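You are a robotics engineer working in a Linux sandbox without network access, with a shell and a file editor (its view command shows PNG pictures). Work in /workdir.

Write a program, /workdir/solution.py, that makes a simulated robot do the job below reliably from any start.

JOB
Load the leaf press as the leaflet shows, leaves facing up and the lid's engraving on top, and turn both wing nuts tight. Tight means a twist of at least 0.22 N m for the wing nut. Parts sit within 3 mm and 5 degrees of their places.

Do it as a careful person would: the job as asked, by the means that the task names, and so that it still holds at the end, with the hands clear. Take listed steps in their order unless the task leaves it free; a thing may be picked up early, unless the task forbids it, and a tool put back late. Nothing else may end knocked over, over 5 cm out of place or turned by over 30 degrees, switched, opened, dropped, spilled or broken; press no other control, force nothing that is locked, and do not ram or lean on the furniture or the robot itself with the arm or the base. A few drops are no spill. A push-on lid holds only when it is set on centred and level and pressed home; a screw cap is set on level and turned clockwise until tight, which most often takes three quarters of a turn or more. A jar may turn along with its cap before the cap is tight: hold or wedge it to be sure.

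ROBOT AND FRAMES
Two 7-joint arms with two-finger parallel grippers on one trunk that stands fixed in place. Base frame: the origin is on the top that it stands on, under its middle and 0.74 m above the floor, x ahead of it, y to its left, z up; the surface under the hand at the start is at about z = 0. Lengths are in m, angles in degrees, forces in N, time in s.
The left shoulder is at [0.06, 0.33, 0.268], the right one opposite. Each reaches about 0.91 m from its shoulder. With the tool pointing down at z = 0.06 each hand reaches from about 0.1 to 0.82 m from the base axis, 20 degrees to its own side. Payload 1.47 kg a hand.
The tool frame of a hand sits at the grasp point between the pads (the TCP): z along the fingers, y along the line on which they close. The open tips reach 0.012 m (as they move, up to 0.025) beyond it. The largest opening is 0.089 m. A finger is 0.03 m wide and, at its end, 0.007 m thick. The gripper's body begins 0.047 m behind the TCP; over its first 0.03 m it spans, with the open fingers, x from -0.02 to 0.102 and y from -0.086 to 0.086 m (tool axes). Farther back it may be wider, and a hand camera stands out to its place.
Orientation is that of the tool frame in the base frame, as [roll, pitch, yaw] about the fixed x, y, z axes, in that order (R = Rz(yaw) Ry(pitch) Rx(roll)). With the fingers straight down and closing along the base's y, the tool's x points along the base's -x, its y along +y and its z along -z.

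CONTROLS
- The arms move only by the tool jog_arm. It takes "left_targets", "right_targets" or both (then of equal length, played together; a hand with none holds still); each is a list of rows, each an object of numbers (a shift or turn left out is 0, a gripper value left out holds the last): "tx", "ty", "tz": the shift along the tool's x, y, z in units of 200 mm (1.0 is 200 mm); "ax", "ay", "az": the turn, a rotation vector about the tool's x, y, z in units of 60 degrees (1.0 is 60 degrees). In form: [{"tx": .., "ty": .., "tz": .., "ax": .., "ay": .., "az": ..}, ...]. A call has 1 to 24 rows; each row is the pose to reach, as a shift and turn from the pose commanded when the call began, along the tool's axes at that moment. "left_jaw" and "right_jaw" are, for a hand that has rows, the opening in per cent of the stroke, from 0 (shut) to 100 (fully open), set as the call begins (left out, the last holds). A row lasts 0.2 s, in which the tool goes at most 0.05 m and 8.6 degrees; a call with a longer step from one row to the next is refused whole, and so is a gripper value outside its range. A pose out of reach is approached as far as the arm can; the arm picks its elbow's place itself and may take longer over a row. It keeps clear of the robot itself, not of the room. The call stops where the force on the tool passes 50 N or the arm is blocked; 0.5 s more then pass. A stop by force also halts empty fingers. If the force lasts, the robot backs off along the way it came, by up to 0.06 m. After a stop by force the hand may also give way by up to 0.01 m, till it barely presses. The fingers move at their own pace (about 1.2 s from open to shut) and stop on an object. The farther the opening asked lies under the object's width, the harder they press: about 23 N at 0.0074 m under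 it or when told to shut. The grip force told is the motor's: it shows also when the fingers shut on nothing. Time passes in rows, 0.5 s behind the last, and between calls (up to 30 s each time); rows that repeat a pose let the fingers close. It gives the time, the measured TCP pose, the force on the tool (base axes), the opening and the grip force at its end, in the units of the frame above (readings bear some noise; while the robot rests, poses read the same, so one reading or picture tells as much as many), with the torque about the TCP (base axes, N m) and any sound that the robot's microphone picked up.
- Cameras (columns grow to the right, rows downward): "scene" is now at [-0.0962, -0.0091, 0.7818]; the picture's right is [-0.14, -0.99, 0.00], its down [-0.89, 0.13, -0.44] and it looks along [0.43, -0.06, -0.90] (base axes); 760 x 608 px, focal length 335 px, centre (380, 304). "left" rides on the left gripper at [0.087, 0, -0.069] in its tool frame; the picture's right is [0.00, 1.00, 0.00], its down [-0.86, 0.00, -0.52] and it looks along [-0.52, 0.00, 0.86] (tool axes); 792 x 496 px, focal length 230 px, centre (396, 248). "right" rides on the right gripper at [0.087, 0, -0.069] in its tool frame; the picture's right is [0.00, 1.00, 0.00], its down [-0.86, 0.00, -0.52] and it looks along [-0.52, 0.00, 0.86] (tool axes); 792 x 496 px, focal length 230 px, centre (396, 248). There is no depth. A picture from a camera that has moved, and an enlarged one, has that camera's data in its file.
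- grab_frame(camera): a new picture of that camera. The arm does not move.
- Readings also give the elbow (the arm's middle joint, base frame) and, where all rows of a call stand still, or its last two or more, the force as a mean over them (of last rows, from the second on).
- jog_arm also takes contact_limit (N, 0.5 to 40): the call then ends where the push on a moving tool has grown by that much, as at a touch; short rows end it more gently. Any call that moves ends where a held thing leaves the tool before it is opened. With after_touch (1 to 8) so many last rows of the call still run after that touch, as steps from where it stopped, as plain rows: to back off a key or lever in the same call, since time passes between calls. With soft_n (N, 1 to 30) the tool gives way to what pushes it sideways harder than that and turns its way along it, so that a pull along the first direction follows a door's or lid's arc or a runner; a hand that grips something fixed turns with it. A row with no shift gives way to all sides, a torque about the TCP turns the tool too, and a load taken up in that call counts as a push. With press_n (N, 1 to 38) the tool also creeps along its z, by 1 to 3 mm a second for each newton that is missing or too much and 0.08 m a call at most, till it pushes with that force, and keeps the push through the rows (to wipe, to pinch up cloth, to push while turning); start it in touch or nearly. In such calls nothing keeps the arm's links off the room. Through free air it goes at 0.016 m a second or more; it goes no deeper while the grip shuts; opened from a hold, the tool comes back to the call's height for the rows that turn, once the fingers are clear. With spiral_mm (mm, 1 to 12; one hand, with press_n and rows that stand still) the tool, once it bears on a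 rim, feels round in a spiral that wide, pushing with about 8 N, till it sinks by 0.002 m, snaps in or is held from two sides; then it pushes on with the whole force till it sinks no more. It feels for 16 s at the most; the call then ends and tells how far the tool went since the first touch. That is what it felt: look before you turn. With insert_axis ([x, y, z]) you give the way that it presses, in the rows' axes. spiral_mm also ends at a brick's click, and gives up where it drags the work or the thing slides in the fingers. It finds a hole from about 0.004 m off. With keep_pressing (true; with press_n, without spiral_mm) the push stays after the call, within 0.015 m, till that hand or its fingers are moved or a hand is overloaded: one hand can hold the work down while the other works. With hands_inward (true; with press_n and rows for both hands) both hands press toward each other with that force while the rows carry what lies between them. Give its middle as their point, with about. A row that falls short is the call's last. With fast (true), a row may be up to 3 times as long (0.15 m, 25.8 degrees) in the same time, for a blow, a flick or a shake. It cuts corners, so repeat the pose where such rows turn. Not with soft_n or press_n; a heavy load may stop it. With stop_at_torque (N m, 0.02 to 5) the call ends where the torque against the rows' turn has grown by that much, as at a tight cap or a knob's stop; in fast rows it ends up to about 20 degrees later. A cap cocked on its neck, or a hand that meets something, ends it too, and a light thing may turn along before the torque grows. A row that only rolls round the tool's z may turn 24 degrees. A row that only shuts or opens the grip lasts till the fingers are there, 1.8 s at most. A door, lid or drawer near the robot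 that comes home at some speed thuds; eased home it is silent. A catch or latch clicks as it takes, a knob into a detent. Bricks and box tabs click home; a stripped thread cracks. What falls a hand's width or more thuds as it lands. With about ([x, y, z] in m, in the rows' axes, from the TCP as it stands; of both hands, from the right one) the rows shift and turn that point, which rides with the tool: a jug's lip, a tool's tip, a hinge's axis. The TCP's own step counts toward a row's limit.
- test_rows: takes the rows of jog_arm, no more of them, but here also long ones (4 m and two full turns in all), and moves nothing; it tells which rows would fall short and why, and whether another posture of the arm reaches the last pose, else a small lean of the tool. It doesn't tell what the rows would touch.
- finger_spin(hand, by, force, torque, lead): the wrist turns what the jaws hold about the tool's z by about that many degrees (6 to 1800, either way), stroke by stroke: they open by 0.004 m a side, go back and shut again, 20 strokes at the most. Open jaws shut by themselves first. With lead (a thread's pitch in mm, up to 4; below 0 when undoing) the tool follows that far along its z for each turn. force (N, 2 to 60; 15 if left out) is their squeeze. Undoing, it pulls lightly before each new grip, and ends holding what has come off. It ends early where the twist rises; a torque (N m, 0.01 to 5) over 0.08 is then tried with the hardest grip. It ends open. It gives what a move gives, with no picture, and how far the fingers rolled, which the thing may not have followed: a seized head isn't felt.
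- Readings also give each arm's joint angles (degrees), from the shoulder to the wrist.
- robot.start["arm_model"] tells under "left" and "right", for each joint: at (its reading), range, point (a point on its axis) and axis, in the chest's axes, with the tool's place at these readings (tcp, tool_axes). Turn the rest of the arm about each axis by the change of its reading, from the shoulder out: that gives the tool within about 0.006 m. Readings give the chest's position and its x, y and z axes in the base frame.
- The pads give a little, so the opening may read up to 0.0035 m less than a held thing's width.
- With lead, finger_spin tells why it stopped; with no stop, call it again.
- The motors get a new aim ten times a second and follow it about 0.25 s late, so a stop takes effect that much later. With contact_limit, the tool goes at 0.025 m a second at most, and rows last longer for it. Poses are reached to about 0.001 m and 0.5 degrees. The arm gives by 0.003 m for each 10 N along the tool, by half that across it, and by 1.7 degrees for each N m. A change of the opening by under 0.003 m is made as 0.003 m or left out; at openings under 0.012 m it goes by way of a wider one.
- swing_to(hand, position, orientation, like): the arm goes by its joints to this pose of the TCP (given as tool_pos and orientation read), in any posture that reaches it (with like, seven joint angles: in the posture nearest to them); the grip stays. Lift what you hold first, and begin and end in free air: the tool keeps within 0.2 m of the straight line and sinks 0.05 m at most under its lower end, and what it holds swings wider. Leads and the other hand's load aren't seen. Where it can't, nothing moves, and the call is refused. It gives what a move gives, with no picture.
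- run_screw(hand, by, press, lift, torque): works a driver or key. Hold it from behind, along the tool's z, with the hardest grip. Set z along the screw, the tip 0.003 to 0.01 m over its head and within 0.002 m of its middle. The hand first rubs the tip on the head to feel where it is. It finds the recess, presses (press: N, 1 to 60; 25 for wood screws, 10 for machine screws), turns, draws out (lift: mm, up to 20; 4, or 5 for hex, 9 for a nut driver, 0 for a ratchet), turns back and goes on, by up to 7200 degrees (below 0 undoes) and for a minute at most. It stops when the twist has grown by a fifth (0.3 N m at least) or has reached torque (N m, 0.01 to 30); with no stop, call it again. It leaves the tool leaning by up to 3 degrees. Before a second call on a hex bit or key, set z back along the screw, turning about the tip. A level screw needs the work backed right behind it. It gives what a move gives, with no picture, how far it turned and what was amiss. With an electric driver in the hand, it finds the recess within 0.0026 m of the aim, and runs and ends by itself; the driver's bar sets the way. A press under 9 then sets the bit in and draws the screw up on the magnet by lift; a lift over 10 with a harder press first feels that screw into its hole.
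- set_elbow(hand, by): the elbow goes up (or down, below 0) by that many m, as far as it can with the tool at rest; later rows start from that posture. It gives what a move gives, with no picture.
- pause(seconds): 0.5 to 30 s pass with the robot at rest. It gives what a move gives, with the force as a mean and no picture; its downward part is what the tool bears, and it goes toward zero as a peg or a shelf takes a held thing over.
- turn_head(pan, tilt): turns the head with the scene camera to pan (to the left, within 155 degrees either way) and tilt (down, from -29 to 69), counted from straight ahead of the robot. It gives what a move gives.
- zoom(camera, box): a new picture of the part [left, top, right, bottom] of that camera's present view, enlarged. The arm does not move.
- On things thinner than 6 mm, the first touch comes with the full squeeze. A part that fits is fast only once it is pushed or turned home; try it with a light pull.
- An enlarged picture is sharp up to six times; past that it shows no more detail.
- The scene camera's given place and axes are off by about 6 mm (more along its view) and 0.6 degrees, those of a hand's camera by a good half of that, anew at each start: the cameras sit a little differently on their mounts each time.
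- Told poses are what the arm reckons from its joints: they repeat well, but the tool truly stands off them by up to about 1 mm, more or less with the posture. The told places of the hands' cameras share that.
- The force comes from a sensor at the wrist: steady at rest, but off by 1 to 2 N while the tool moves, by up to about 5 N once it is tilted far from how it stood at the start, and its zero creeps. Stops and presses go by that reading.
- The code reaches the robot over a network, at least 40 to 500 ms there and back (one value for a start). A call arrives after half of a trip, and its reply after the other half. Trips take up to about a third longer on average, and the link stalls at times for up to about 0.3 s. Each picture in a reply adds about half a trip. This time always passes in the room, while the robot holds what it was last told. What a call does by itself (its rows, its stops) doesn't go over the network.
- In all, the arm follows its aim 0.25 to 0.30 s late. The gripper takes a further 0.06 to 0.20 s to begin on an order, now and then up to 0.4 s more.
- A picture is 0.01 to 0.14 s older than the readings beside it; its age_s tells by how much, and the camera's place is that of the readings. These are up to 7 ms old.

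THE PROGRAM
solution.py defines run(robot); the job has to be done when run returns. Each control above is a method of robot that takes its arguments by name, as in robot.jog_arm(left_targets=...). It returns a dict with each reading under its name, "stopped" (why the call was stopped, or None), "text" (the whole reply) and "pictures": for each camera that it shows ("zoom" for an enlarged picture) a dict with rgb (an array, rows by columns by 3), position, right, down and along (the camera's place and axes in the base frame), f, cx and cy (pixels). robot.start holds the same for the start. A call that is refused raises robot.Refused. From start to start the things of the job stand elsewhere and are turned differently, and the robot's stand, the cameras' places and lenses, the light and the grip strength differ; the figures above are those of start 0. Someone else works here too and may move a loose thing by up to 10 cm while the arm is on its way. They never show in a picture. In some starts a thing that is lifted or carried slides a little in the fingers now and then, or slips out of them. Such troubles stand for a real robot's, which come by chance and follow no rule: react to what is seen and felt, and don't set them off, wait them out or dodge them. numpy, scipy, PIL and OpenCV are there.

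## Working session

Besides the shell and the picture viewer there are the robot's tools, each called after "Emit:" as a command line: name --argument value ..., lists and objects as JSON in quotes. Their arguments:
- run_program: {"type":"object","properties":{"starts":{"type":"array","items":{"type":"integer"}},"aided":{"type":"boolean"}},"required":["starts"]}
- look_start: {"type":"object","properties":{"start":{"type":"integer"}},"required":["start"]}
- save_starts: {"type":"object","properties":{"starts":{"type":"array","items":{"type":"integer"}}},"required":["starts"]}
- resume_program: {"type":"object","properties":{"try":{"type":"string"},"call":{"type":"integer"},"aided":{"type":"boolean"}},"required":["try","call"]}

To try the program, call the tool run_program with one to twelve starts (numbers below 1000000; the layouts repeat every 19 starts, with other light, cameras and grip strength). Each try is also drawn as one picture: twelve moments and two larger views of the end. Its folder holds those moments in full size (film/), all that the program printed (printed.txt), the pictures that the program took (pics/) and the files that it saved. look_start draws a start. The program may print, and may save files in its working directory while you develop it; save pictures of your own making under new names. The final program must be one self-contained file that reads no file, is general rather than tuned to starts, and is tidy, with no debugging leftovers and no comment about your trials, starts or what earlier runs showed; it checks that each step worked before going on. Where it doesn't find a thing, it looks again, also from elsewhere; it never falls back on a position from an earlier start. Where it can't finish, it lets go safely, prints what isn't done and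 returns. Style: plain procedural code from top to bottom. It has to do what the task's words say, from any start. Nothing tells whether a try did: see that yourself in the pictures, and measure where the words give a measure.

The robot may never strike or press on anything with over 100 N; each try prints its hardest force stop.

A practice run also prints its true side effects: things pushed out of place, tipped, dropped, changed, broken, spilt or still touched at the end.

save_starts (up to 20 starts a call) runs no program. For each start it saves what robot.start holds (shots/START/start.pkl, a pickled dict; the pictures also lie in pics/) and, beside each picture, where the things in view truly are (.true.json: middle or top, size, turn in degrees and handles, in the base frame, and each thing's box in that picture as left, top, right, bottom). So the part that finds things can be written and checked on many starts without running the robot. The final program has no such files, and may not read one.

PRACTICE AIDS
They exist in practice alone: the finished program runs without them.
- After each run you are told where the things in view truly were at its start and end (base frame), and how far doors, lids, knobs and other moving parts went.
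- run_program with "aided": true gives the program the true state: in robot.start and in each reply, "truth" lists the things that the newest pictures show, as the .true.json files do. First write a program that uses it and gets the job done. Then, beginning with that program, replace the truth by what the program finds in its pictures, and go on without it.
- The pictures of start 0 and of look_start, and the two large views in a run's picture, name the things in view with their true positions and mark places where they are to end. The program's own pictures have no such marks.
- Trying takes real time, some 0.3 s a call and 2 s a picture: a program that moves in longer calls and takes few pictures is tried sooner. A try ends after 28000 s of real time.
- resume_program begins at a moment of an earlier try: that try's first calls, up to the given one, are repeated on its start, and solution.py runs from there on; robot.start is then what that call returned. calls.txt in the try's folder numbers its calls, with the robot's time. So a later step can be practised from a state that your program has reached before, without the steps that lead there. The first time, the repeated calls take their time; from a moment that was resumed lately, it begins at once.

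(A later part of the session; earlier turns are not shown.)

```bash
                   press_n=PRESS_DOWN, stop_at_torque=TIGHT)
        end = tool("left")
        twist = state["left_wrist_torque"][2] - unloaded
        for _ in range(6):
            if state["left_wrist_torque"][2] - unloaded < 0.1:
                break
            jog("left", [dict(tool("left"), axes=turn("z", 2.5) @ tool("left")["axes"])] * 2, press_n=PRESS_DOWN)
        set_jaws("left", 0.046)
        if twist > 0.85 * TIGHT:
            move("left", [hover_over(tool("left"))])
            return
        turned = (yaw_of(start) - yaw_of(end) + 90) % 360 - 90
        grip_wings({"at": start["at"] - UP * (NUT_GRIP_HEIGHT + 0.001 * turned / 360), "axes": turn("z", yaw_of(end))})
    raise Trouble("the wing nut doesn't get tight")


def nut_on_bolt(end):
    take_stock()
    press = loose("base")[0]
    examine(use("left"), press)
    tip, seat = bolt_tips(press)[end], stack_top()["at"][2] + WASHER_THICK
    nut = nut_in_view("left", np.r_[tip[:2], seat + 0.011], (seat, tip[2]))
    if nut is None or lean_of(nut) > 25 or np.hypot(*(nut["at"] - tip)[:2]) > 0.004:
        raise Trouble("can't see the wing nut on its bolt")
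    return nut


def load_nut(end):
    if end in state["nuts_on"]:
        grip_wings(nut_on_bolt(end))
        return run_down()
    for _ in range(5):
        take_stock()
        nut = min(loose("nut"), key=lambda nut: np.linalg.norm(nut["at"] - stack_top()["at"]))
        examine(use("left" if from_shoulder("left", nut["at"])[0] < 0.68 else "right"), nut)
        if lean_of(nut) < 20 and nut["at"][2] > 0.045:
            start_nut(nut, end)
            return run_down()
        if not (use("left") and stand_up(nut)):
            move_nut(nut, np.zeros((0, 3)))
    raise Trouble("the wing nut doesn't stand up")


def persist(step, *arguments):
    """Does a step, and after a mishap does it again."""
    for attempts_left in range(6, -1, -1):
        try:
            return step(*arguments)
        except Trouble as trouble:
            if not attempts_left:
                raise
            print(f"Trying again: {trouble}.")
            recover()


def begin(robot):
    state.clear()
    state.update(robot.start, robot=robot, things=[], held=None, top="base", stack=0.0, nuts_on=[], turning_line=0.32,
                 needed=[*LAYERS, "washer", "washer", "base", "nut", "nut"], random=np.random.default_rng(0),
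                 gain={}, mount={}, camera={}, lens={})
    for hand in SIDE:
        picture, pose = robot.start["pictures"][hand], tool(hand)
        state["gain"][hand], state["mount"][hand] = np.ones(3), np.zeros(6)
        state["camera"][hand] = to_local(pose, picture["position"])
        state["lens"][hand] = (pose["axes"].T @ np.column_stack([picture["right"], picture["down"], picture["along"]]),
                               picture["f"], np.array([picture["cx"], picture["cy"]]))


def run(robot):
    begin(robot)
    steps = [("set up the left camera", prepare, "left"), ("set up the right camera", prepare, "right")]
    steps += [(f"lay layer {number} ({kind})", load_layer, kind) for number, kind in enumerate(LAYERS, 1)]
    steps += [(f"lay the {side} washer", load_washer, end) for end, side in enumerate(("right", "left"))]
    steps += [(f"screw on the {side} wing nut", load_nut, end) for end, side in enumerate(("right", "left"))]
    steps += [("check that the right wing nut is still tight", load_nut, 0)]
    for done, (_, step, argument) in enumerate(steps):
        try:
            persist(step, argument)
        except Trouble as trouble:
            print(f"Stopped: {trouble}. Not done: " + "; ".join(name for name, _, _ in steps[done:]) + ".")
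            break
    else:
        print("The leaf press is loaded and both wing nuts are tight.")
    for finish in (recover, lambda: park("left"), lambda: park("right")):
        try:
            finish()
        except Trouble as trouble:
            print(f"Couldn't get a hand clear: {trouble}.")
E
python - <<'E'
s=open('parts/a_head.py').read()
s=s.replace('from scipy.spatial.transform','from scipy.spatial import KDTree\nfrom scipy.spatial.transform')
s=s.replace('''UP = np''','''NUT_GRIP_HEIGHT = 0.0272  # of the TCP over an upright nut's middle: the fingertips stay just above the hub
PRESS_DOWN, TIGHT = 18, 0.35  # N while turning a nut, and the N m at which to stop
UP = np''')
open('parts/a_head.py','w').write(s)
s=open('parts/f_round.py').read()
s=s.replace('''    state["dbg"] = score, light
    return points[index], score[index]''','''    state["dbg"] = score[index]
    return points[index] if score[index] > 0.1 else None''')
open('parts/f_round.py','w').write(s)
E
cat > dev.py <<'E'


# ======== development wrapper (not part of the program)
import pickle as _pk, time as _t, traceback as _tb
_L=open('trace.txt','w',buffering=1); _P=[]; _TR={}; _D=[0]; _N=[0]; _NOW=[0]
np.set_printoptions(precision=4,suppress=True,linewidth=200)
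def _w(*a): _L.write(f"{_N[0]:4d} {_NOW[0]:6.1f} "+'  '*_D[0]+' '.join(map(str,a))+'\n')
_C=open('calls2.txt','w',buffering=1)
class _Proxy:
    def __init__(s,r): s._r=r; s.start=r.start; s.Refused=r.Refused
    def __getattr__(s,n):
        def f(**k):
            _N[0]+=1
            try: r=getattr(s._r,n)(**k)
            except s._r.Refused as e: _w('REFUSED',n,e); raise
            _NOW[0]=r.get('time',_NOW[0])
            h=k.get('hand') or k.get('camera') or ('right' if 'right_targets' in k else 'left')
            if n in('grab_frame','zoom'):
                c=dict(list(r['pictures'].values())[0]); c['png']=cv2.imencode('.jpg',c.pop('rgb'),[1,96])[1]; c['tag']=h+':'+n; c['call']=_N[0]
                c['S']={k:v for k,v in state.items() if k.startswith(('left_','right_'))}; c['truth']=r.get('truth'); c['gain']=state['gain'][h].copy(); c['mount']=state['mount'][h].copy(); c['camera']=state['camera'][h]; c['tw']=state.get('table_warmth'); _P.append(c)
                if r.get('truth'): _TR['now']=r['truth']
            elif n=='test_rows': _C.write(f"{_N[0]} test {h} {r['text'][:200]}\n")
            else:
                snd=[l for l in r['text'].split('\n') if 'sound' in l or 'heard' in l]
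                _C.write(f"{_N[0]} {r['time']} {n} {h} n{len(k.get(h+'_targets',[]))} { {a:b for a,b in k.items() if 'targets' not in a and n=='jog_arm'} } {np.round(np.array(r[h+'_tool_pos'])*1e3,1).tolist()} {r[h+'_orientation']} F{r[h+'_ft_force']} T{r[h+'_wrist_torque'][2]} o{r[h+'_opening']} g{r[h+'_gripper_force']} J{np.round(r[h+'_joint angles']).astype(int).tolist()} {r['stopped'] or ''} {snd or ''}\n")
                if snd: _w('SOUND',snd)
                if r['stopped'] and 'contact_limit' not in k: _w('STOP',r['stopped'])
            return r
        return f
_NM={'base':'press base','nut':'wing nut','washer':'washer','lid':'lid','felt':'felt','red':'red leaf blotter','green':'green leaf blotter','yellow':'yellow leaf blotter'}
def _err(t):
    T=[u for u in _TR.get('now',[]) if _NM[t['kind']] in u['name']]
    s=f"{t['kind']} {np.round(t['at']*1e3,1)} yaw {heading(t['axes'][:,0]):.1f} lean {lean_of(t):.1f}"
    if not T: return s
    u=min(T,key=lambda u:np.hypot(*(u['centre'][:2]-t['at'][:2])))
    return s+f" | err {np.round((t['at']-u['centre'])[:2]*1e3,1)} yaw {wrap(heading(t['axes'][:,0])-u['yaw'],180):.1f} tilt {u['tilt']} z {u['foot_top_z']}"
def _hook(name,post=None,enter=True):
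    f=globals()[name]
    def g(*a,**k):
        short=[x if isinstance(x,(str,int)) else x.get('kind','') if isinstance(x,dict) else '' for x in a]
        if enter: _w('>',name,*[x for x in short if x!=''])
        _D[0]+=enter
        try: r=f(*a,**k)
        except Trouble as e:
            if not getattr(e,'told',0): _w('!!',name,e); e.told=1
            raise
        finally: _D[0]-=enter
        if post: 
            x=post(r,*a)
            if x: _w('=',name,x)
        return r
    globals()[name]=g
for _n in 'prepare load_layer load_washer load_nut move_press move_nut stand_up start_nut run_down recover'.split(): _hook(_n)
_hook('examine',lambda r,h,t:h[0]+' '+_err(t),False)
_hook('calibrate',lambda r,*a:f"q {r:.2f} {np.round(state['mount'][a[0][0]['hand']][:3]*1e3,1)} mad {state['dbg'][1]*1e3:.2f}",False)
_hook('find_bolt',lambda r,v,near,h:f"{None if r is None else np.round((r-near)[:2]*1e3,2)} s {state['dbg']:.2f}",False)
_hook('fit_nut',lambda r,*a:f"score {r['score']:.0f} "+_err(r),False)
_hook('find_leaflet',lambda r,*a:f"{r['at']} {heading(r['axes'][:,0]):.1f} board {state['board']['at']} {heading(state['board']['axes'][:,0]):.1f}",False)
_hook('sightings',lambda r,v,k:k+' '+' '.join(f"{np.round(t['at']*1e3).astype(int).tolist()}:{t['score']:.2f}" for t in r[:5]),False)
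_hook('measure_held_plate',lambda r,*a:f"{np.round(state['held']['at']*1e3,2)} {np.round(Rotation.from_matrix(state['held']['axes']@turn('y',180)).as_euler('xyz',degrees=True),2)}",False)
_hook('pick',lambda r,h,t,g:f"{h[0]} {t['kind']} {np.round(state['held']['at']*1e3,1)} yaw {yaw_of(tool(h)):.0f} lean {180-lean_of(tool(h)):.0f} o {state[h+'_opening']} g {state[h+'_gripper_force']}",False)
_hook('slip_over_bolts',lambda r,h,p:f"at {np.round((tool(h)['at']-p['at'])*1e3,1)}",False)
_hook('low_carry',lambda r,*a:f"{r:.3f}",False)
_hook('washer_in_view',lambda r,h,p:f"{None if r is None else np.round((r['at']-p)*1e3,1)}",False)
_fo=fit_outline
def fit_outline(*a,**k):
    r=_fo(*a,**k); _C.write(f"   fit {np.round(r['at']*1e3,1)} lean {lean_of(r):.1f} sup {r['support']:.2f}\n"); return r
_persist=persist
def persist(step,*a):
    _pk.dump({k:v for k,v in state.items() if k not in('robot','pictures','dbg')},open(f'state_{_N[0]}.pkl','wb'))
    return _persist(step,*a)
_run=run
def run(robot):
    t0=_t.time()
    try: (globals().get('_main') or _run)(_Proxy(robot))
    except BaseException: _w(_tb.format_exc()); raise
    finally: _w('END real',round(_t.time()-t0),'cpu',round(_t.process_time())); _pk.dump(_P,open('log.pkl','wb'))
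E
cat > build.sh <<'E'
#!/bin/bash
cd /workdir/my; cat parts/*.py > ../solution.py
for f in "$@"; do cat $f >> ../solution.py; done
python -m pyflakes ../solution.py 2>/dev/null; python -c "import ast;ast.parse(open('/workdir/solution.py').read())"; wc -l ../solution.py
E
chmod +x build.sh; ./build.sh dev.py; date
```

```text
1577 ../solution.py
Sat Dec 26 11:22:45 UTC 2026
```

Emit:
run_program --starts '[0]' --aided true

```text
start 0: the program ran to its end; ended at 674 s after 605 calls; force stops 0; side effects: none; picture: runs/015_start0/film.png
truly, at the start (base frame, m): press base middle [0.406, -0.109, 0.041], turned 90.0 degrees; felt pad middle [0.421, 0.1, 0.024], turned -89.0 degrees; red leaf blotter middle [0.327, -0.325, 0.024], turned -89.0 degrees; yellow leaf blotter middle [0.225, 0.098, 0.024], turned -89.0 degrees; green leaf blotter middle [0.425, -0.324, 0.024], turned -89.0 degrees; felt pad middle [0.229, -0.326, 0.024], turned -89.0 degrees; press lid middle [0.323, 0.099, 0.027], turned -89.0 degrees; steel washer middle [0.23, -0.088, 0.02], turned -89.0 degrees; steel washer middle [0.231, -0.14, 0.02], turned -89.0 degrees; wing nut middle [0.345, -0.117, 0.016], turned -36.0 degrees; wing nut middle [0.128, -0.04, 0.007], turned 7.0 degrees; leaf press leaflet middle [0.618, -0.121, 0.133], turned -91.0 degrees; teal project board middle [0.325, -0.113, 0.011], turned -89.0 degrees; letter n block middle [0.4, 0.268, 0.021], turned -84.0 degrees; letter y block middle [0.325, 0.268, 0.021], turned -84.0 degrees; letter o block middle [0.4, 0.33, 0.021], turned -95.0 degrees
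truly, at the end (base frame, m): press base middle [0.349, -0.11, 0.041], turned 91.0 degrees; felt pad middle [0.421, 0.1, 0.024], turned -89.0 degrees; red leaf blotter middle [0.327, -0.325, 0.024], turned -89.0 degrees; yellow leaf blotter middle [0.225, 0.098, 0.024], turned -89.0 degrees; green leaf blotter middle [0.425, -0.324, 0.024], turned -89.0 degrees; felt pad middle [0.227, -0.324, 0.024], turned -90.0 degrees; press lid middle [0.323, 0.099, 0.027], turned -89.0 degrees; steel washer middle [0.23, -0.088, 0.02], turned -89.0 degrees; steel washer middle [0.231, -0.14, 0.02], turned -89.0 degrees; wing nut middle [0.267, -0.042, 0.016], turned 30.0 degrees; wing nut middle [0.128, -0.04, 0.007], turned 7.0 degrees; iron chase middle [0.335, 0.46, 0.023], turned -90.0 degrees; green leaf block middle [0.325, 0.33, 0.021], turned -84.0 degrees; locking bar middle [0.207, 0.46, 0.023], turned 0.0 degrees; thumb nut middle [0.25, 0.33, 0.017], turned 90.0 degrees; blue project board middle [0.325, 0.46, 0.005], turned -90.0 degrees
Trying again: the felt sticks on the bolts.
Trying again: the felt sticks on the bolts.
Trying again: the press isn't where it was.
Trying again: the felt sticks on the bolts.
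Trying again: the felt sticks on the bolts.
Trying again: the felt sticks on the bolts.
Stopped: the felt sticks on the bolts. Not done: lay layer 1 (felt); lay layer 2 (red); lay layer 3 (yellow); lay layer 4 (green); lay layer 5 (felt); lay layer 6 (lid); lay the right washer; lay the left washer; screw on the right wing nut; screw on the left wing nut; check that the right wing nut is still tight.
```

```bash
cd /workdir; cat my/build.sh; wc -l my/parts/*.py my/dev.py; cat runs/015_start0/trace.txt | head -80
```

```text
#!/bin/bash
cd /workdir/my; cat parts/*.py > ../solution.py
for f in "$@"; do cat $f >> ../solution.py; done
python -m pyflakes ../solution.py 2>/dev/null; python -c "import ast;ast.parse(open('/workdir/solution.py').read())"; wc -l ../solution.py
   57 my/parts/a_head.py
   57 my/parts/b_pics.py
   93 my/parts/c_plates.py
   91 my/parts/d_edges.py
   73 my/parts/e_nuts.py
   49 my/parts/f_round.py
  266 my/parts/g_move.py
  254 my/parts/h_stock.py
  215 my/parts/i_handle.py
  345 my/parts/j_job.py
   77 my/dev.py
 1577 total
   0    0.0 > prepare left
  25   43.1   = calibrate q 0.80 [ 6.4 -0.1  0.7] mad 0.12
  25   43.1 > prepare right
  50   84.9   = calibrate q 0.79 [-2.5 -0.4  9.2] mad 0.13
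  50   84.9 > load_layer felt
  58   90.0   = find_leaflet [ 0.5234 -0.1107  0.    ] -0.5 board [ 0.3274 -0.1108  0.009 ] 0.8
  58   90.0   = sightings felt [228, -329, 22]:0.98 [420, 103, 22]:0.98 [418, 81, 60]:0.85 [246, -313, 60]:0.85
  58   90.0   = sightings red [326, -327, 22]:0.98 [334, -311, 60]:0.84
  58   90.0   = sightings yellow [222, 99, 22]:0.97 [240, 77, 60]:0.87
  58   90.0   = sightings green [426, -325, 22]:0.98 [424, -309, 60]:0.84
  58   90.0   = sightings lid [320, 105, 22]:0.59 [328, 83, 60]:0.58
  58   90.0   = sightings washer [229, -141, 20]:0.95 [228, -88, 20]:0.90
  58   90.0   = sightings base [406, -111, 22]:0.79 [406, -113, 60]:0.66 [180, 239, 60]:0.20 [478, 237, 60]:0.20
  63   97.9   = find_bolt [ 0.   -0.48] s 0.84
  64   97.9   = find_bolt [-0.12  0.12] s 0.69
  64   97.9   = examine r base [ 405.8 -109.3   24. ] yaw 89.9 lean 0.0 | err [-0.2 -0.3] yaw -0.1 tilt 0 z [0.009, 0.073]
  64   97.9   = sightings nut [225, -87, 12]:273.06 [226, -140, 12]:265.55 [345, -116, 12]:244.62 [130, -39, 12]:205.18 [519, 329, 12]:177.29
  76  110.0   = fit_nut score 170 nut [ 344.6 -117.3   15.8] yaw 143.9 lean 86.7 | err [-0.4 -0.3] yaw -0.1 tilt 90 z [0.009, 0.023]
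  76  110.0   = examine r nut [ 344.6 -117.3   16.1] yaw 143.9 lean 86.7 | err [-0.4 -0.3] yaw -0.1 tilt 90 z [0.009, 0.023]
  88  123.6   = fit_nut score 168 nut [127.1 -39.8   6.6] yaw 6.9 lean 89.2 | err [-0.9  0.2] yaw -0.1 tilt 90 z [0.0, 0.014]
  88  123.6   = examine r nut [127.1 -39.8   6.7] yaw 6.9 lean 89.2 | err [-0.9  0.2] yaw -0.1 tilt 90 z [0.0, 0.014]
 100  135.4   = fit_nut score 170 nut [ 344.  -117.2   15.8] yaw -35.9 lean 86.3 | err [-1.  -0.2] yaw 0.1 tilt 90 z [0.009, 0.023]
 100  135.4   = examine r nut [ 344.  -117.2   16.2] yaw -35.9 lean 86.3 | err [-1.  -0.2] yaw 0.1 tilt 90 z [0.009, 0.023]
 100  135.4   > move_nut nut
 107  149.3     = pick r nut [ 5.1 -0.  17.6] yaw -126 lean 0 o 0.0348 g 22.8
 108  149.3     = low_carry 0.053
 115  161.2   > move_press base base
 121  167.7     = find_bolt [ 0.   -0.36] s 0.85
 122  167.7     = find_bolt [0.   0.12] s 0.69
 122  167.7     = examine r base [ 406.  -109.2   24. ] yaw 89.9 lean 0.0 | err [ 0.  -0.2] yaw -0.1 tilt 0 z [0.009, 0.073]
 134  188.9     = pick r base [-0.5 -0.   9.7] yaw -90 lean 0 o 0.0541 g 18.6
 135  188.9     = low_carry 0.039
 148  204.8     = find_bolt [-0.24 -0.72] s 0.84
 149  204.8     = find_bolt [-0.24  0.24] s 0.72
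 149  204.8     = examine r base [ 348.2 -109.6   24. ] yaw 90.9 lean 0.0 | err [0.2 0.4] yaw -0.1 tilt 0 z [0.009, 0.073]
 153  211.4   = examine r felt [ 229.4 -325.5   27. ] yaw 90.8 lean 0.0 | err [0.4 0.5] yaw -0.2 tilt 0 z [0.021, 0.027]
 189  234.4   = pick r felt [18.3  0.  31. ] yaw -89 lean 34 o 0.0489 g 4.0
 193  240.1   = measure_held_plate [20.74  0.71 44.07] [  -0.03   34.37 -179.6 ]
 193  240.1   = find_bolt [-0.36  1.68] s 0.19
 195  244.4   = slip_over_bolts at [ 0.6 -0.1 -7.2]
 198  247.2   = measure_held_plate [20.57  0.61 45.95] [   0.2    34.17 -179.67]
 200  249.8   !! load_layer the felt sticks on the bolts
 200  249.8 > recover
 209  266.9 > load_layer felt
 214  271.5   = find_bolt [-0.24 -0.72] s 0.84
 215  271.5   = find_bolt [-0.24  0.24] s 0.72
 215  271.5   = examine r base [ 348.1 -109.9   24. ] yaw 90.9 lean 0.0 | err [0.1 0.1] yaw -0.1 tilt 0 z [0.009, 0.073]
 219  278.1   = examine r felt [ 228.3 -324.7   27. ] yaw 91.1 lean 0.0 | err [0.3 0.3] yaw 0.1 tilt 0 z [0.021, 0.027]
 250  293.5   = pick r felt [19.7 -0.  31.2] yaw -89 lean 34 o 0.0484 g 4.0
 254  299.2   = measure_held_plate [21.67  0.5  43.87] [   0.51   34.05 -179.98]
 254  299.2   = find_bolt [-0.12  1.68] s 0.28
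 257  305.1   = slip_over_bolts at [ 0.4  0.1 -6.6]
 260  307.9   = measure_held_plate [21.36  0.61 46.76] [   0.64   33.62 -179.85]
 262  310.6   !! load_layer the felt sticks on the bolts
 262  310.6 > recover
 271  327.6 > load_layer felt
 276  332.3   = find_bolt [-0.24 -0.72] s 0.85
 277  332.3   = find_bolt [-0.24  0.24] s 0.71
 277  332.3   = examine r base [ 348.3 -110.    24. ] yaw 90.9 lean 0.0 | err [0.3 0. ] yaw -0.1 tilt 0 z [0.009, 0.073]
 281  338.7   = examine r felt [ 228.2 -325.    27. ] yaw 90.7 lean 0.0 | err [0.2 1. ] yaw 0.7 tilt 0 z [0.021, 0.027]
 314  356.8   = pick r felt [18.8  0.  30.6] yaw -89 lean 34 o 0.0489 g 3.9
 318  362.5   = measure_held_plate [21.05  0.57 42.01] [   0.04   33.67 -179.75]
 318  362.5   = find_bolt None s 0.09
 318  362.5   !! load_layer the press isn't where it was
 318  362.5 > recover
 327  378.9 > load_layer felt
 332  383.5   = find_bolt [-0.12 -0.6 ] s 0.88
 333  383.5   = find_bolt [-0.12  0.12] s 0.70
 333  383.5   = examine r base [ 348.3 -110.    24. ] yaw 91.0 lean 0.0 | err [0.3 0. ] yaw -0.0 tilt 0 z [0.009, 0.073]
 337  389.9   = examine r felt [ 228.1 -324.9   27. ] yaw 90.5 lean 0.0 | err [0.1 1.1] yaw 0.5 tilt 0 z [0.021, 0.027]
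 373  413.1   = pick r felt [19.2  0.  30.6] yaw -89 lean 34 o 0.0489 g 4.3
 377  418.7   = measure_held_plate [21.42  0.56 43.25] [  -0.01   33.7  -179.94]
 377  418.7   = find_bolt [-0.12  1.56] s 0.19
 380  424.6   = slip_over_bolts at [ 0.   0.  -6.8]
 383  427.4   = measure_held_plate [21.1   0.46 44.73] [  0.45  33.67 179.99]
 385  430.5   !! load_layer the felt sticks on the bolts
 385  430.5 > recover
 394  448.6 > load_layer felt
 399  453.2   = find_bolt [-0.24 -0.72] s 0.89
 400  453.2   = find_bolt [-0.24  0.36] s 0.71
```

```bash
cd /workdir; cat my/parts/a_head.py my/parts/b_pics.py my/parts/c_plates.py my/parts/d_edges.py
```

```text
"""Load the leaf press as its leaflet shows and turn both wing nuts tight."""
import cv2
import numpy as np
from scipy.ndimage import gaussian_filter, gaussian_filter1d, maximum_filter
from scipy.optimize import least_squares
from scipy.spatial import KDTree
from scipy.spatial.transform import Rotation

LAYERS = ["felt", "red", "yellow", "green", "felt", "lid"]
THICK = {"base": 0.015, "felt": 0.006, "red": 0.005, "yellow": 0.005, "green": 0.005, "lid": 0.012}
LENGTH, WIDTH = 0.180, 0.054
BOLT_SPACING, BOLT_HEIGHT = 0.140, 0.064
BOARD_LENGTH, BOARD_WIDTH, BOARD_TOP, RISER_TOP = 0.615, 0.300, 0.009, 0.021
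WASHER_SIZE, WASHER_THICK = 0.022, 0.004
NUT_SPAN, NUT_HEIGHT, HUB_RADIUS, HUB_HEIGHT = 0.0356, 0.019, 0.00665, 0.0094
WING = np.array([(5.6, 2.6), (12, 4.3), (17.5, 10.9), (17.8, 12.2), (17.2, 17.2), (15.6, 19), (12, 19), (5.6, 9.4)]) / 1000
SIDE = {"left": 1, "right": -1}
SHOULDER = {"left": np.array([0.06, 0.33]), "right": np.array([0.06, -0.33])}
FULL_OPENING, CARRY_HEIGHT = 0.089, 0.13
NUT_GRIP_HEIGHT = 0.0272  # of the TCP over an upright nut's middle: the fingertips stay just above the hub
PRESS_DOWN, TIGHT = 18, 0.35  # N while turning a nut, and the N m at which to stop
UP = np.array([0.0, 0.0, 1.0])

state = {}  # the robot, its newest readings and what has been measured


# ---------------------------------------------------------------- geometry

def turn(axes, angles):
    return Rotation.from_euler(axes, angles, degrees=True).as_matrix()


def heading(vector):
    return np.degrees(np.arctan2(vector[1], vector[0]))


def wrap(angle, period=360):
    return (angle + period / 2) % period - period / 2


def shifted(thing, step):
    """The thing shifted by step[:3] and turned about its own place by step[3:6], in base axes."""
    return dict(thing, at=thing["at"] + step[:3], axes=Rotation.from_rotvec(step[3:6]).as_matrix() @ thing["axes"])


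def from_local(thing, points):
    return thing["at"] + np.asarray(points) @ thing["axes"].T


def to_local(thing, points):
    return (np.asarray(points) - thing["at"]) @ thing["axes"]


def tool(hand):
    return {"at": np.array(state[hand + "_tool_pos"]), "axes": turn("xyz", state[hand + "_orientation"])}


# ---------------------------------------------------------------- pictures

def make_view(hand, picture):
    """A white-balanced picture with the camera's told place; state["mount"] holds the correction to that."""
    rgb = (picture["rgb"] * state["gain"][hand]).astype(np.float32)
    return {"rgb": rgb, "hand": hand, "f": picture["f"], "centre": np.array([picture["cx"], picture["cy"]]),
            "told_at": from_local(tool(hand), state["camera"][hand]),
            "told_axes": np.column_stack([picture["right"], picture["down"], picture["along"]])}


def camera(view, mount=None):
    mount = state["mount"][view["hand"]] if mount is None else mount
    return {"at": view["told_at"] + view["told_axes"] @ mount[:3],
            "axes": view["told_axes"] @ Rotation.from_rotvec(mount[3:]).as_matrix()}


def project(view, points, mount=None):
    local = to_local(camera(view, mount), points)
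    return view["centre"] + view["f"] * local[..., :2] / np.maximum(local[..., 2:], 1e-3)


def sample(view, pixels, past_fingers=False):
    """Colours at a 2-D array of pixel places; NaN outside the picture and where the fingers may be in the way."""
    spots = np.clip(pixels - 0.5, -9, 9999).astype(np.float32)
    colours = cv2.remap(view["rgb"], spots, None, cv2.INTER_LINEAR, borderValue=(np.nan,) * 3)
    if not past_fingers:
        colours[pixels[..., 1] - view["centre"][1] > 0.15 * view["f"]] = np.nan
    return colours


def grid(centre, half, step):
    """Level points round a centre, indexed [x, y]."""
    counts = np.round(np.broadcast_to(half, 2) / step).astype(int)
    x, y = np.meshgrid(*(np.arange(-n, n + 1) * step for n in counts), indexing="ij")
    return centre + np.stack([x, y, 0 * x], -1)


def top_view(views, points):
    """What the views show at a grid of points; later views lie over earlier ones."""
    picture = np.full(points.shape, np.nan, np.float32)
    for view in views:
        pixels = project(view, points)
        middle = np.array(points.shape[:2]) // 2
        shrink = np.linalg.norm(pixels[tuple(middle)] - pixels[tuple(middle + [0, 1])])
        if shrink > 1.2:
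            view = dict(view, rgb=cv2.GaussianBlur(view["rgb"], (0, 0), 0.45 * min(shrink, 12)))
        colours = sample(view, pixels)
        picture = np.where(np.isfinite(colours), colours, picture)
    return picture


def peaks(score, spacing, floor, count):
    """Indices of the highest local maxima, best first."""
    found = np.argwhere((score == maximum_filter(score, spacing)) & (score > floor))
    return [tuple(index) for index in found[np.argsort(-score[tuple(found.T)])][:count]]


# ---------------------------------------------------------------- the board and the plates: base, layers and lid

def ramp(value, low, high):
    return np.nan_to_num(np.clip((value - low) / (high - low), 0, 1))


def colour_masks(picture):
    """Soft masks of the colours that matter. The table, paler than the press, counts half as wood."""
    log = np.log(picture + 5)
    red, green, blue = np.moveaxis(log, -1, 0)
    masks = {"plain": ramp(np.ptp(log, axis=-1), 0.22, 0.12) * ramp(picture.max(-1), 45, 70),
             "teal": ramp(green - red, 0.1, 0.2) * ramp(blue - green, 0.3, 0.2) * ramp(blue - green, -0.2, -0.1),
             "red": ramp(red - green, 0.45, 0.6),
             "yellow": ramp(green - blue, 0.5, 0.7) * ramp(red - green, 0.0, 0.08),
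             "green": ramp(green - blue, 0.15, 0.3) * ramp(green - red, 0.05, 0.15)}
    leaves = np.maximum.reduce([masks["red"], masks["yellow"], masks["green"]])
    masks["paper"] = np.maximum(masks["plain"], cv2.dilate(leaves, np.ones((3, 3))))
    warm = (ramp(red - blue, 0.1, 0.2) + ramp(red - blue - state["table_warmth"], 0.05, 0.13)) / 2
    masks["wood"] = warm * (1 - leaves)
    return masks


def find_plates(views, centre, half):
    """The plates that lie about a centre, at about its height; of each kind the best match comes first."""
    step = 0.002
    points = grid(centre, half, step)
    picture = top_view(views, points)
    masks = dict(colour_masks(picture), light=np.nan_to_num(np.log(picture[..., 0] + 5)))
    shape, size = picture.shape[:2], int(np.hypot(*picture.shape[:2]))
    kinds = {"red": 0.4, "yellow": 0.4, "green": 0.4, "felt": 0.4, "lid": 0.2, "base": 0.17}
    best = {kind: np.zeros((2, *shape)) for kind in kinds}
    for yaw in range(0, 180, 3):
        warp = cv2.getRotationMatrix2D((shape[1] // 2, shape[0] // 2), -yaw, 1)
        warp[:, 2] += size // 2 - np.array(shape[::-1]) // 2
        turned = {name: cv2.warpAffine(mask.astype(np.float32), warp, (size, size)) for name, mask in masks.items()}

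        def means(name, box, offsets, axis=0):
            mean = cv2.blur(turned[name], (round(box[1] / step) | 1, round(box[0] / step) | 1))
            return [np.roll(mean, round(offset / step), axis) for offset in offsets]

        def leaves(name):
            return means(name, (0.014, 0.014), (-0.026, 0.026))

        def filled(name):
            inside = means(name, (0.032, 0.048), (-0.07, -0.035, 0, 0.035, 0.07))
            outside = means(name, (0.006, 0.05), (-0.098, 0.098)) + means(name, (0.17, 0.006), (-0.034, 0.034), 1)
            return np.min(inside, 0) - 0.5 * np.max(outside, 0) - 0.5 * np.mean(outside, 0)

        paper, wood = filled("paper"), filled("wood")
        face = np.min(means("light", (0.01, 0.04), (-0.056, 0.056)), 0)
        engraved = ramp(face - np.max(leaves("light"), 0), 0.1, 0.45)
        scores = {kind: paper * np.min(leaves(kind), 0) for kind in ("red", "yellow", "green")}
        scores.update(felt=paper * np.min(leaves("plain"), 0) * (face < np.log(185)),
                      lid=wood * engraved, base=wood * (1 - engraved))
        for kind, score in scores.items():
            score = cv2.warpAffine(score.astype(np.float32), warp, shape[::-1], flags=cv2.WARP_INVERSE_MAP | cv2.INTER_LINEAR)
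            best[kind][1][score > best[kind][0]] = yaw
            best[kind][0] = np.maximum(best[kind][0], score)
    plates = []
    for kind, floor in kinds.items():
        score, yaw = best[kind]
        for index in peaks(gaussian_filter(score, 0.8), 21, floor, 4):
            if not any(np.all(np.abs(to_local(other, points[index])[:2]) < (0.1, 0.02)) for other in plates):
                plates.append({"kind": kind, "at": points[index], "axes": turn("z", yaw[index]), "score": score[index]})
    return plates


def find_board(views):
    """The teal board, or None. What lies on it counts as board."""
    points = grid(np.array([0.3, -0.17, BOARD_TOP]), (0.26, 0.55), 0.002)
    teal = cv2.morphologyEx((colour_masks(top_view(views, points))["teal"] > 0.5).astype(np.uint8), cv2.MORPH_OPEN, np.ones((4, 4)))
    count, labels, stats, _ = cv2.connectedComponentsWithStats(teal)
    if count < 2:
        return None
    spots = points[labels == 1 + stats[1:, cv2.CC_STAT_AREA].argmax()]
    middle, size, yaw = cv2.minAreaRect(spots[:, :2].astype(np.float32))
    if abs(max(size) - BOARD_LENGTH) > 0.04 or abs(min(size) - BOARD_WIDTH) > 0.025:
        return None
    return {"at": np.array([*middle, BOARD_TOP]), "axes": turn("z", wrap(yaw, 90))}


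def balance_colours(view):
    """Takes the brightest patches on the table for white paper, and notes how warm the table then looks."""
    picture = top_view([view], grid(np.array([0.3, -0.17, RISER_TOP]), (0.17, 0.5), 0.004)).reshape(-1, 3)
    picture = picture[np.isfinite(picture).all(1)]
    low, high = np.percentile(picture[:, 2], [94, 98])
    gain = 230 / np.median(picture[(picture[:, 2] >= low) & (picture[:, 2] <= high)], 0)
    state["gain"][view["hand"]] *= gain
    view["rgb"] *= gain
    warmth = np.log((picture[:, 0] * gain[0] + 5) / (picture[:, 2] * gain[2] + 5))
    state["table_warmth"] = np.median(warmth[warmth > 0.15])


# ---------------------------------------------------------------- fitting outlines to edges

def outline(length, width, holes=False):
    """Points on a rectangle's sides, and on the plates' holes, with their outward normals."""
    rows = []
    for side in (1, -1):
        rows += [(x, side * width / 2, 0, 0, side, 0) for x in np.linspace(0.01 - length / 2, length / 2 - 0.01, 41)]
        rows += [(side * length / 2, y, 0, side, 0, 0) for y in np.linspace(0.009 - width / 2, width / 2 - 0.009, 15)]
        for angle in np.radians(range(0, 360, 20)) if holes else ():
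            x, y = np.cos(angle), np.sin(angle)
            rows.append((side * BOLT_SPACING / 2 + 0.00375 * x, 0.00375 * y, 0, -x, -y, 0))
    return np.array(rows, float)


def find_edges(view, thing, shape, reach, mount=None, past_fingers=False):
    """Searches across each outline point for the place where the colour changes most."""
    points, normals = from_local(thing, shape[:, :3]), shape[:, 3:] @ thing["axes"].T
    tangents = np.cross(thing["axes"][:, 2], normals)
    offsets = np.linspace(-1.6 * reach, 1.6 * reach, 65)
    lines = points[:, None] + offsets[:, None] * normals[:, None]
    colours = np.mean([sample(view, project(view, lines + shift * tangents[:, None], mount), past_fingers)
                       for shift in (-0.0006, 0, 0.0006)], 0)
    pixels, along, across = (project(view, points + 1e-4 * way, mount) for way in (0, tangents, normals))
    direction = (along - pixels)[:, ::-1] * [1, -1]
    direction /= np.linalg.norm(direction, axis=1, keepdims=True) + 1e-9
    scale = np.sum((across - pixels) * direction, 1) * 1e4
    spread = np.clip(max(0.0003, 0.7 / np.median(np.abs(scale))) / (offsets[1] - offsets[0]), 1.5, 6)
    change = np.linalg.norm(gaussian_filter1d(colours, spread, 1, order=1), axis=2)[:, 11:-11] * spread * 2.5
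    good = np.isfinite(change).all(1)
    change = np.nan_to_num(change)
    best = change.argmax(1)
    good &= (best > 0) & (best < change.shape[1] - 1) & (change.max(1) > 12)
    before, peak, after = (change[good, best[good] + shift] for shift in (-1, 0, 1))
    found = offsets[11] + (best[good] + (after - before) / (4 * peak - 2 * before - 2 * after + 1e-9)) * (offsets[1] - offsets[0])
    side_shows = np.sum((camera(view, mount)["at"] - points) * normals, 1)[good] > 0
    return {"shape": shape[good], "weight": np.where(side_shows, 0.35, 1.0), "scale": scale[good], "direction": direction[good],
            "pixels": project(view, points[good] + found[:, None] * normals[good], mount)}


def edge_gaps(view, thing, edges, bloom, mount=None):
    """How far, in metres, the outline lies outside the edges found. Bright things look wider by bloom."""
    pixels = project(view, from_local(thing, edges["shape"][:, :3]), mount)
    return np.sum((pixels - edges["pixels"]) * edges["direction"], 1) / edges["scale"] + bloom


def tempered(gaps, tolerance):
    return np.sign(gaps) * np.sqrt(np.log1p((gaps / tolerance) ** 2))


def fit_outline(views, thing, shape, reaches, leeway, past_fingers=False):
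    """Moves a thing, within about its leeway in six coordinates, till its outline lies on the edges in the views."""
    leeway, step = np.r_[leeway, 0.0002], np.zeros(7)
    for reach in reaches:
        found = [find_edges(view, shifted(thing, step * leeway), shape, reach, None, past_fingers) for view in views]

        def gaps(step):
            moved = shifted(thing, step * leeway)
            return np.concatenate([edge_gaps(view, moved, edges, step[6] * leeway[6]) for view, edges in zip(views, found)])

        weight = np.concatenate([edges["weight"] for edges in found])
        step = least_squares(lambda step: np.r_[weight * tempered(gaps(step), reach / 8), step], step, diff_step=None).x
    return dict(shifted(thing, step * leeway), support=np.sum(np.abs(gaps(step)) < reach / 3) / len(shape) / len(views))


def calibrate(views, plates):
    """Finds how a hand's camera truly sits on its mount from several views of plates at known heights."""
    hand, shape = views[0]["hand"], outline(LENGTH, WIDTH)
    leeway = np.r_[[0.008] * 3, [0.01] * 3, 0.0003, np.tile([0.02, 0.02, 0.1], len(plates))]
    step = np.zeros(len(leeway))

    def unpack(step):
        values = step * leeway
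        moved = [shifted(plate, np.array([x, y, 0, 0, 0, yaw])) for plate, (x, y, yaw) in zip(plates, values[7:].reshape(-1, 3))]
        return values[:6], values[6], moved

    stages = [(count, reach) for count in range(1, len(views) + 1) for reach in (0.014 if count < 4 else 0.008, 0.005)]
    for count, reach in stages + [(len(views), 0.003), (len(views), 0.002)]:
        mount, _, moved = unpack(step)
        found = [(view, index, find_edges(view, plate, shape, reach, mount)) for view in views[:count] for index, plate in enumerate(moved)]
        weight = np.concatenate([edges["weight"] for _, _, edges in found])

        def gaps(step):
            mount, bloom, moved = unpack(step)
            return np.concatenate([edge_gaps(view, moved[index], edges, bloom, mount) for view, index, edges in found])

        step = least_squares(lambda step: np.r_[weight * tempered(gaps(step), reach / 6), step], step, max_nfev=12).x
    state["mount"][hand] = unpack(step)[0]
    state["dbg"] = unpack(step), np.median(np.abs(gaps(step))), len(weight)
    return np.sum(np.abs(gaps(step)) < 0.0006) / len(shape) / len(plates) / len(views)
```

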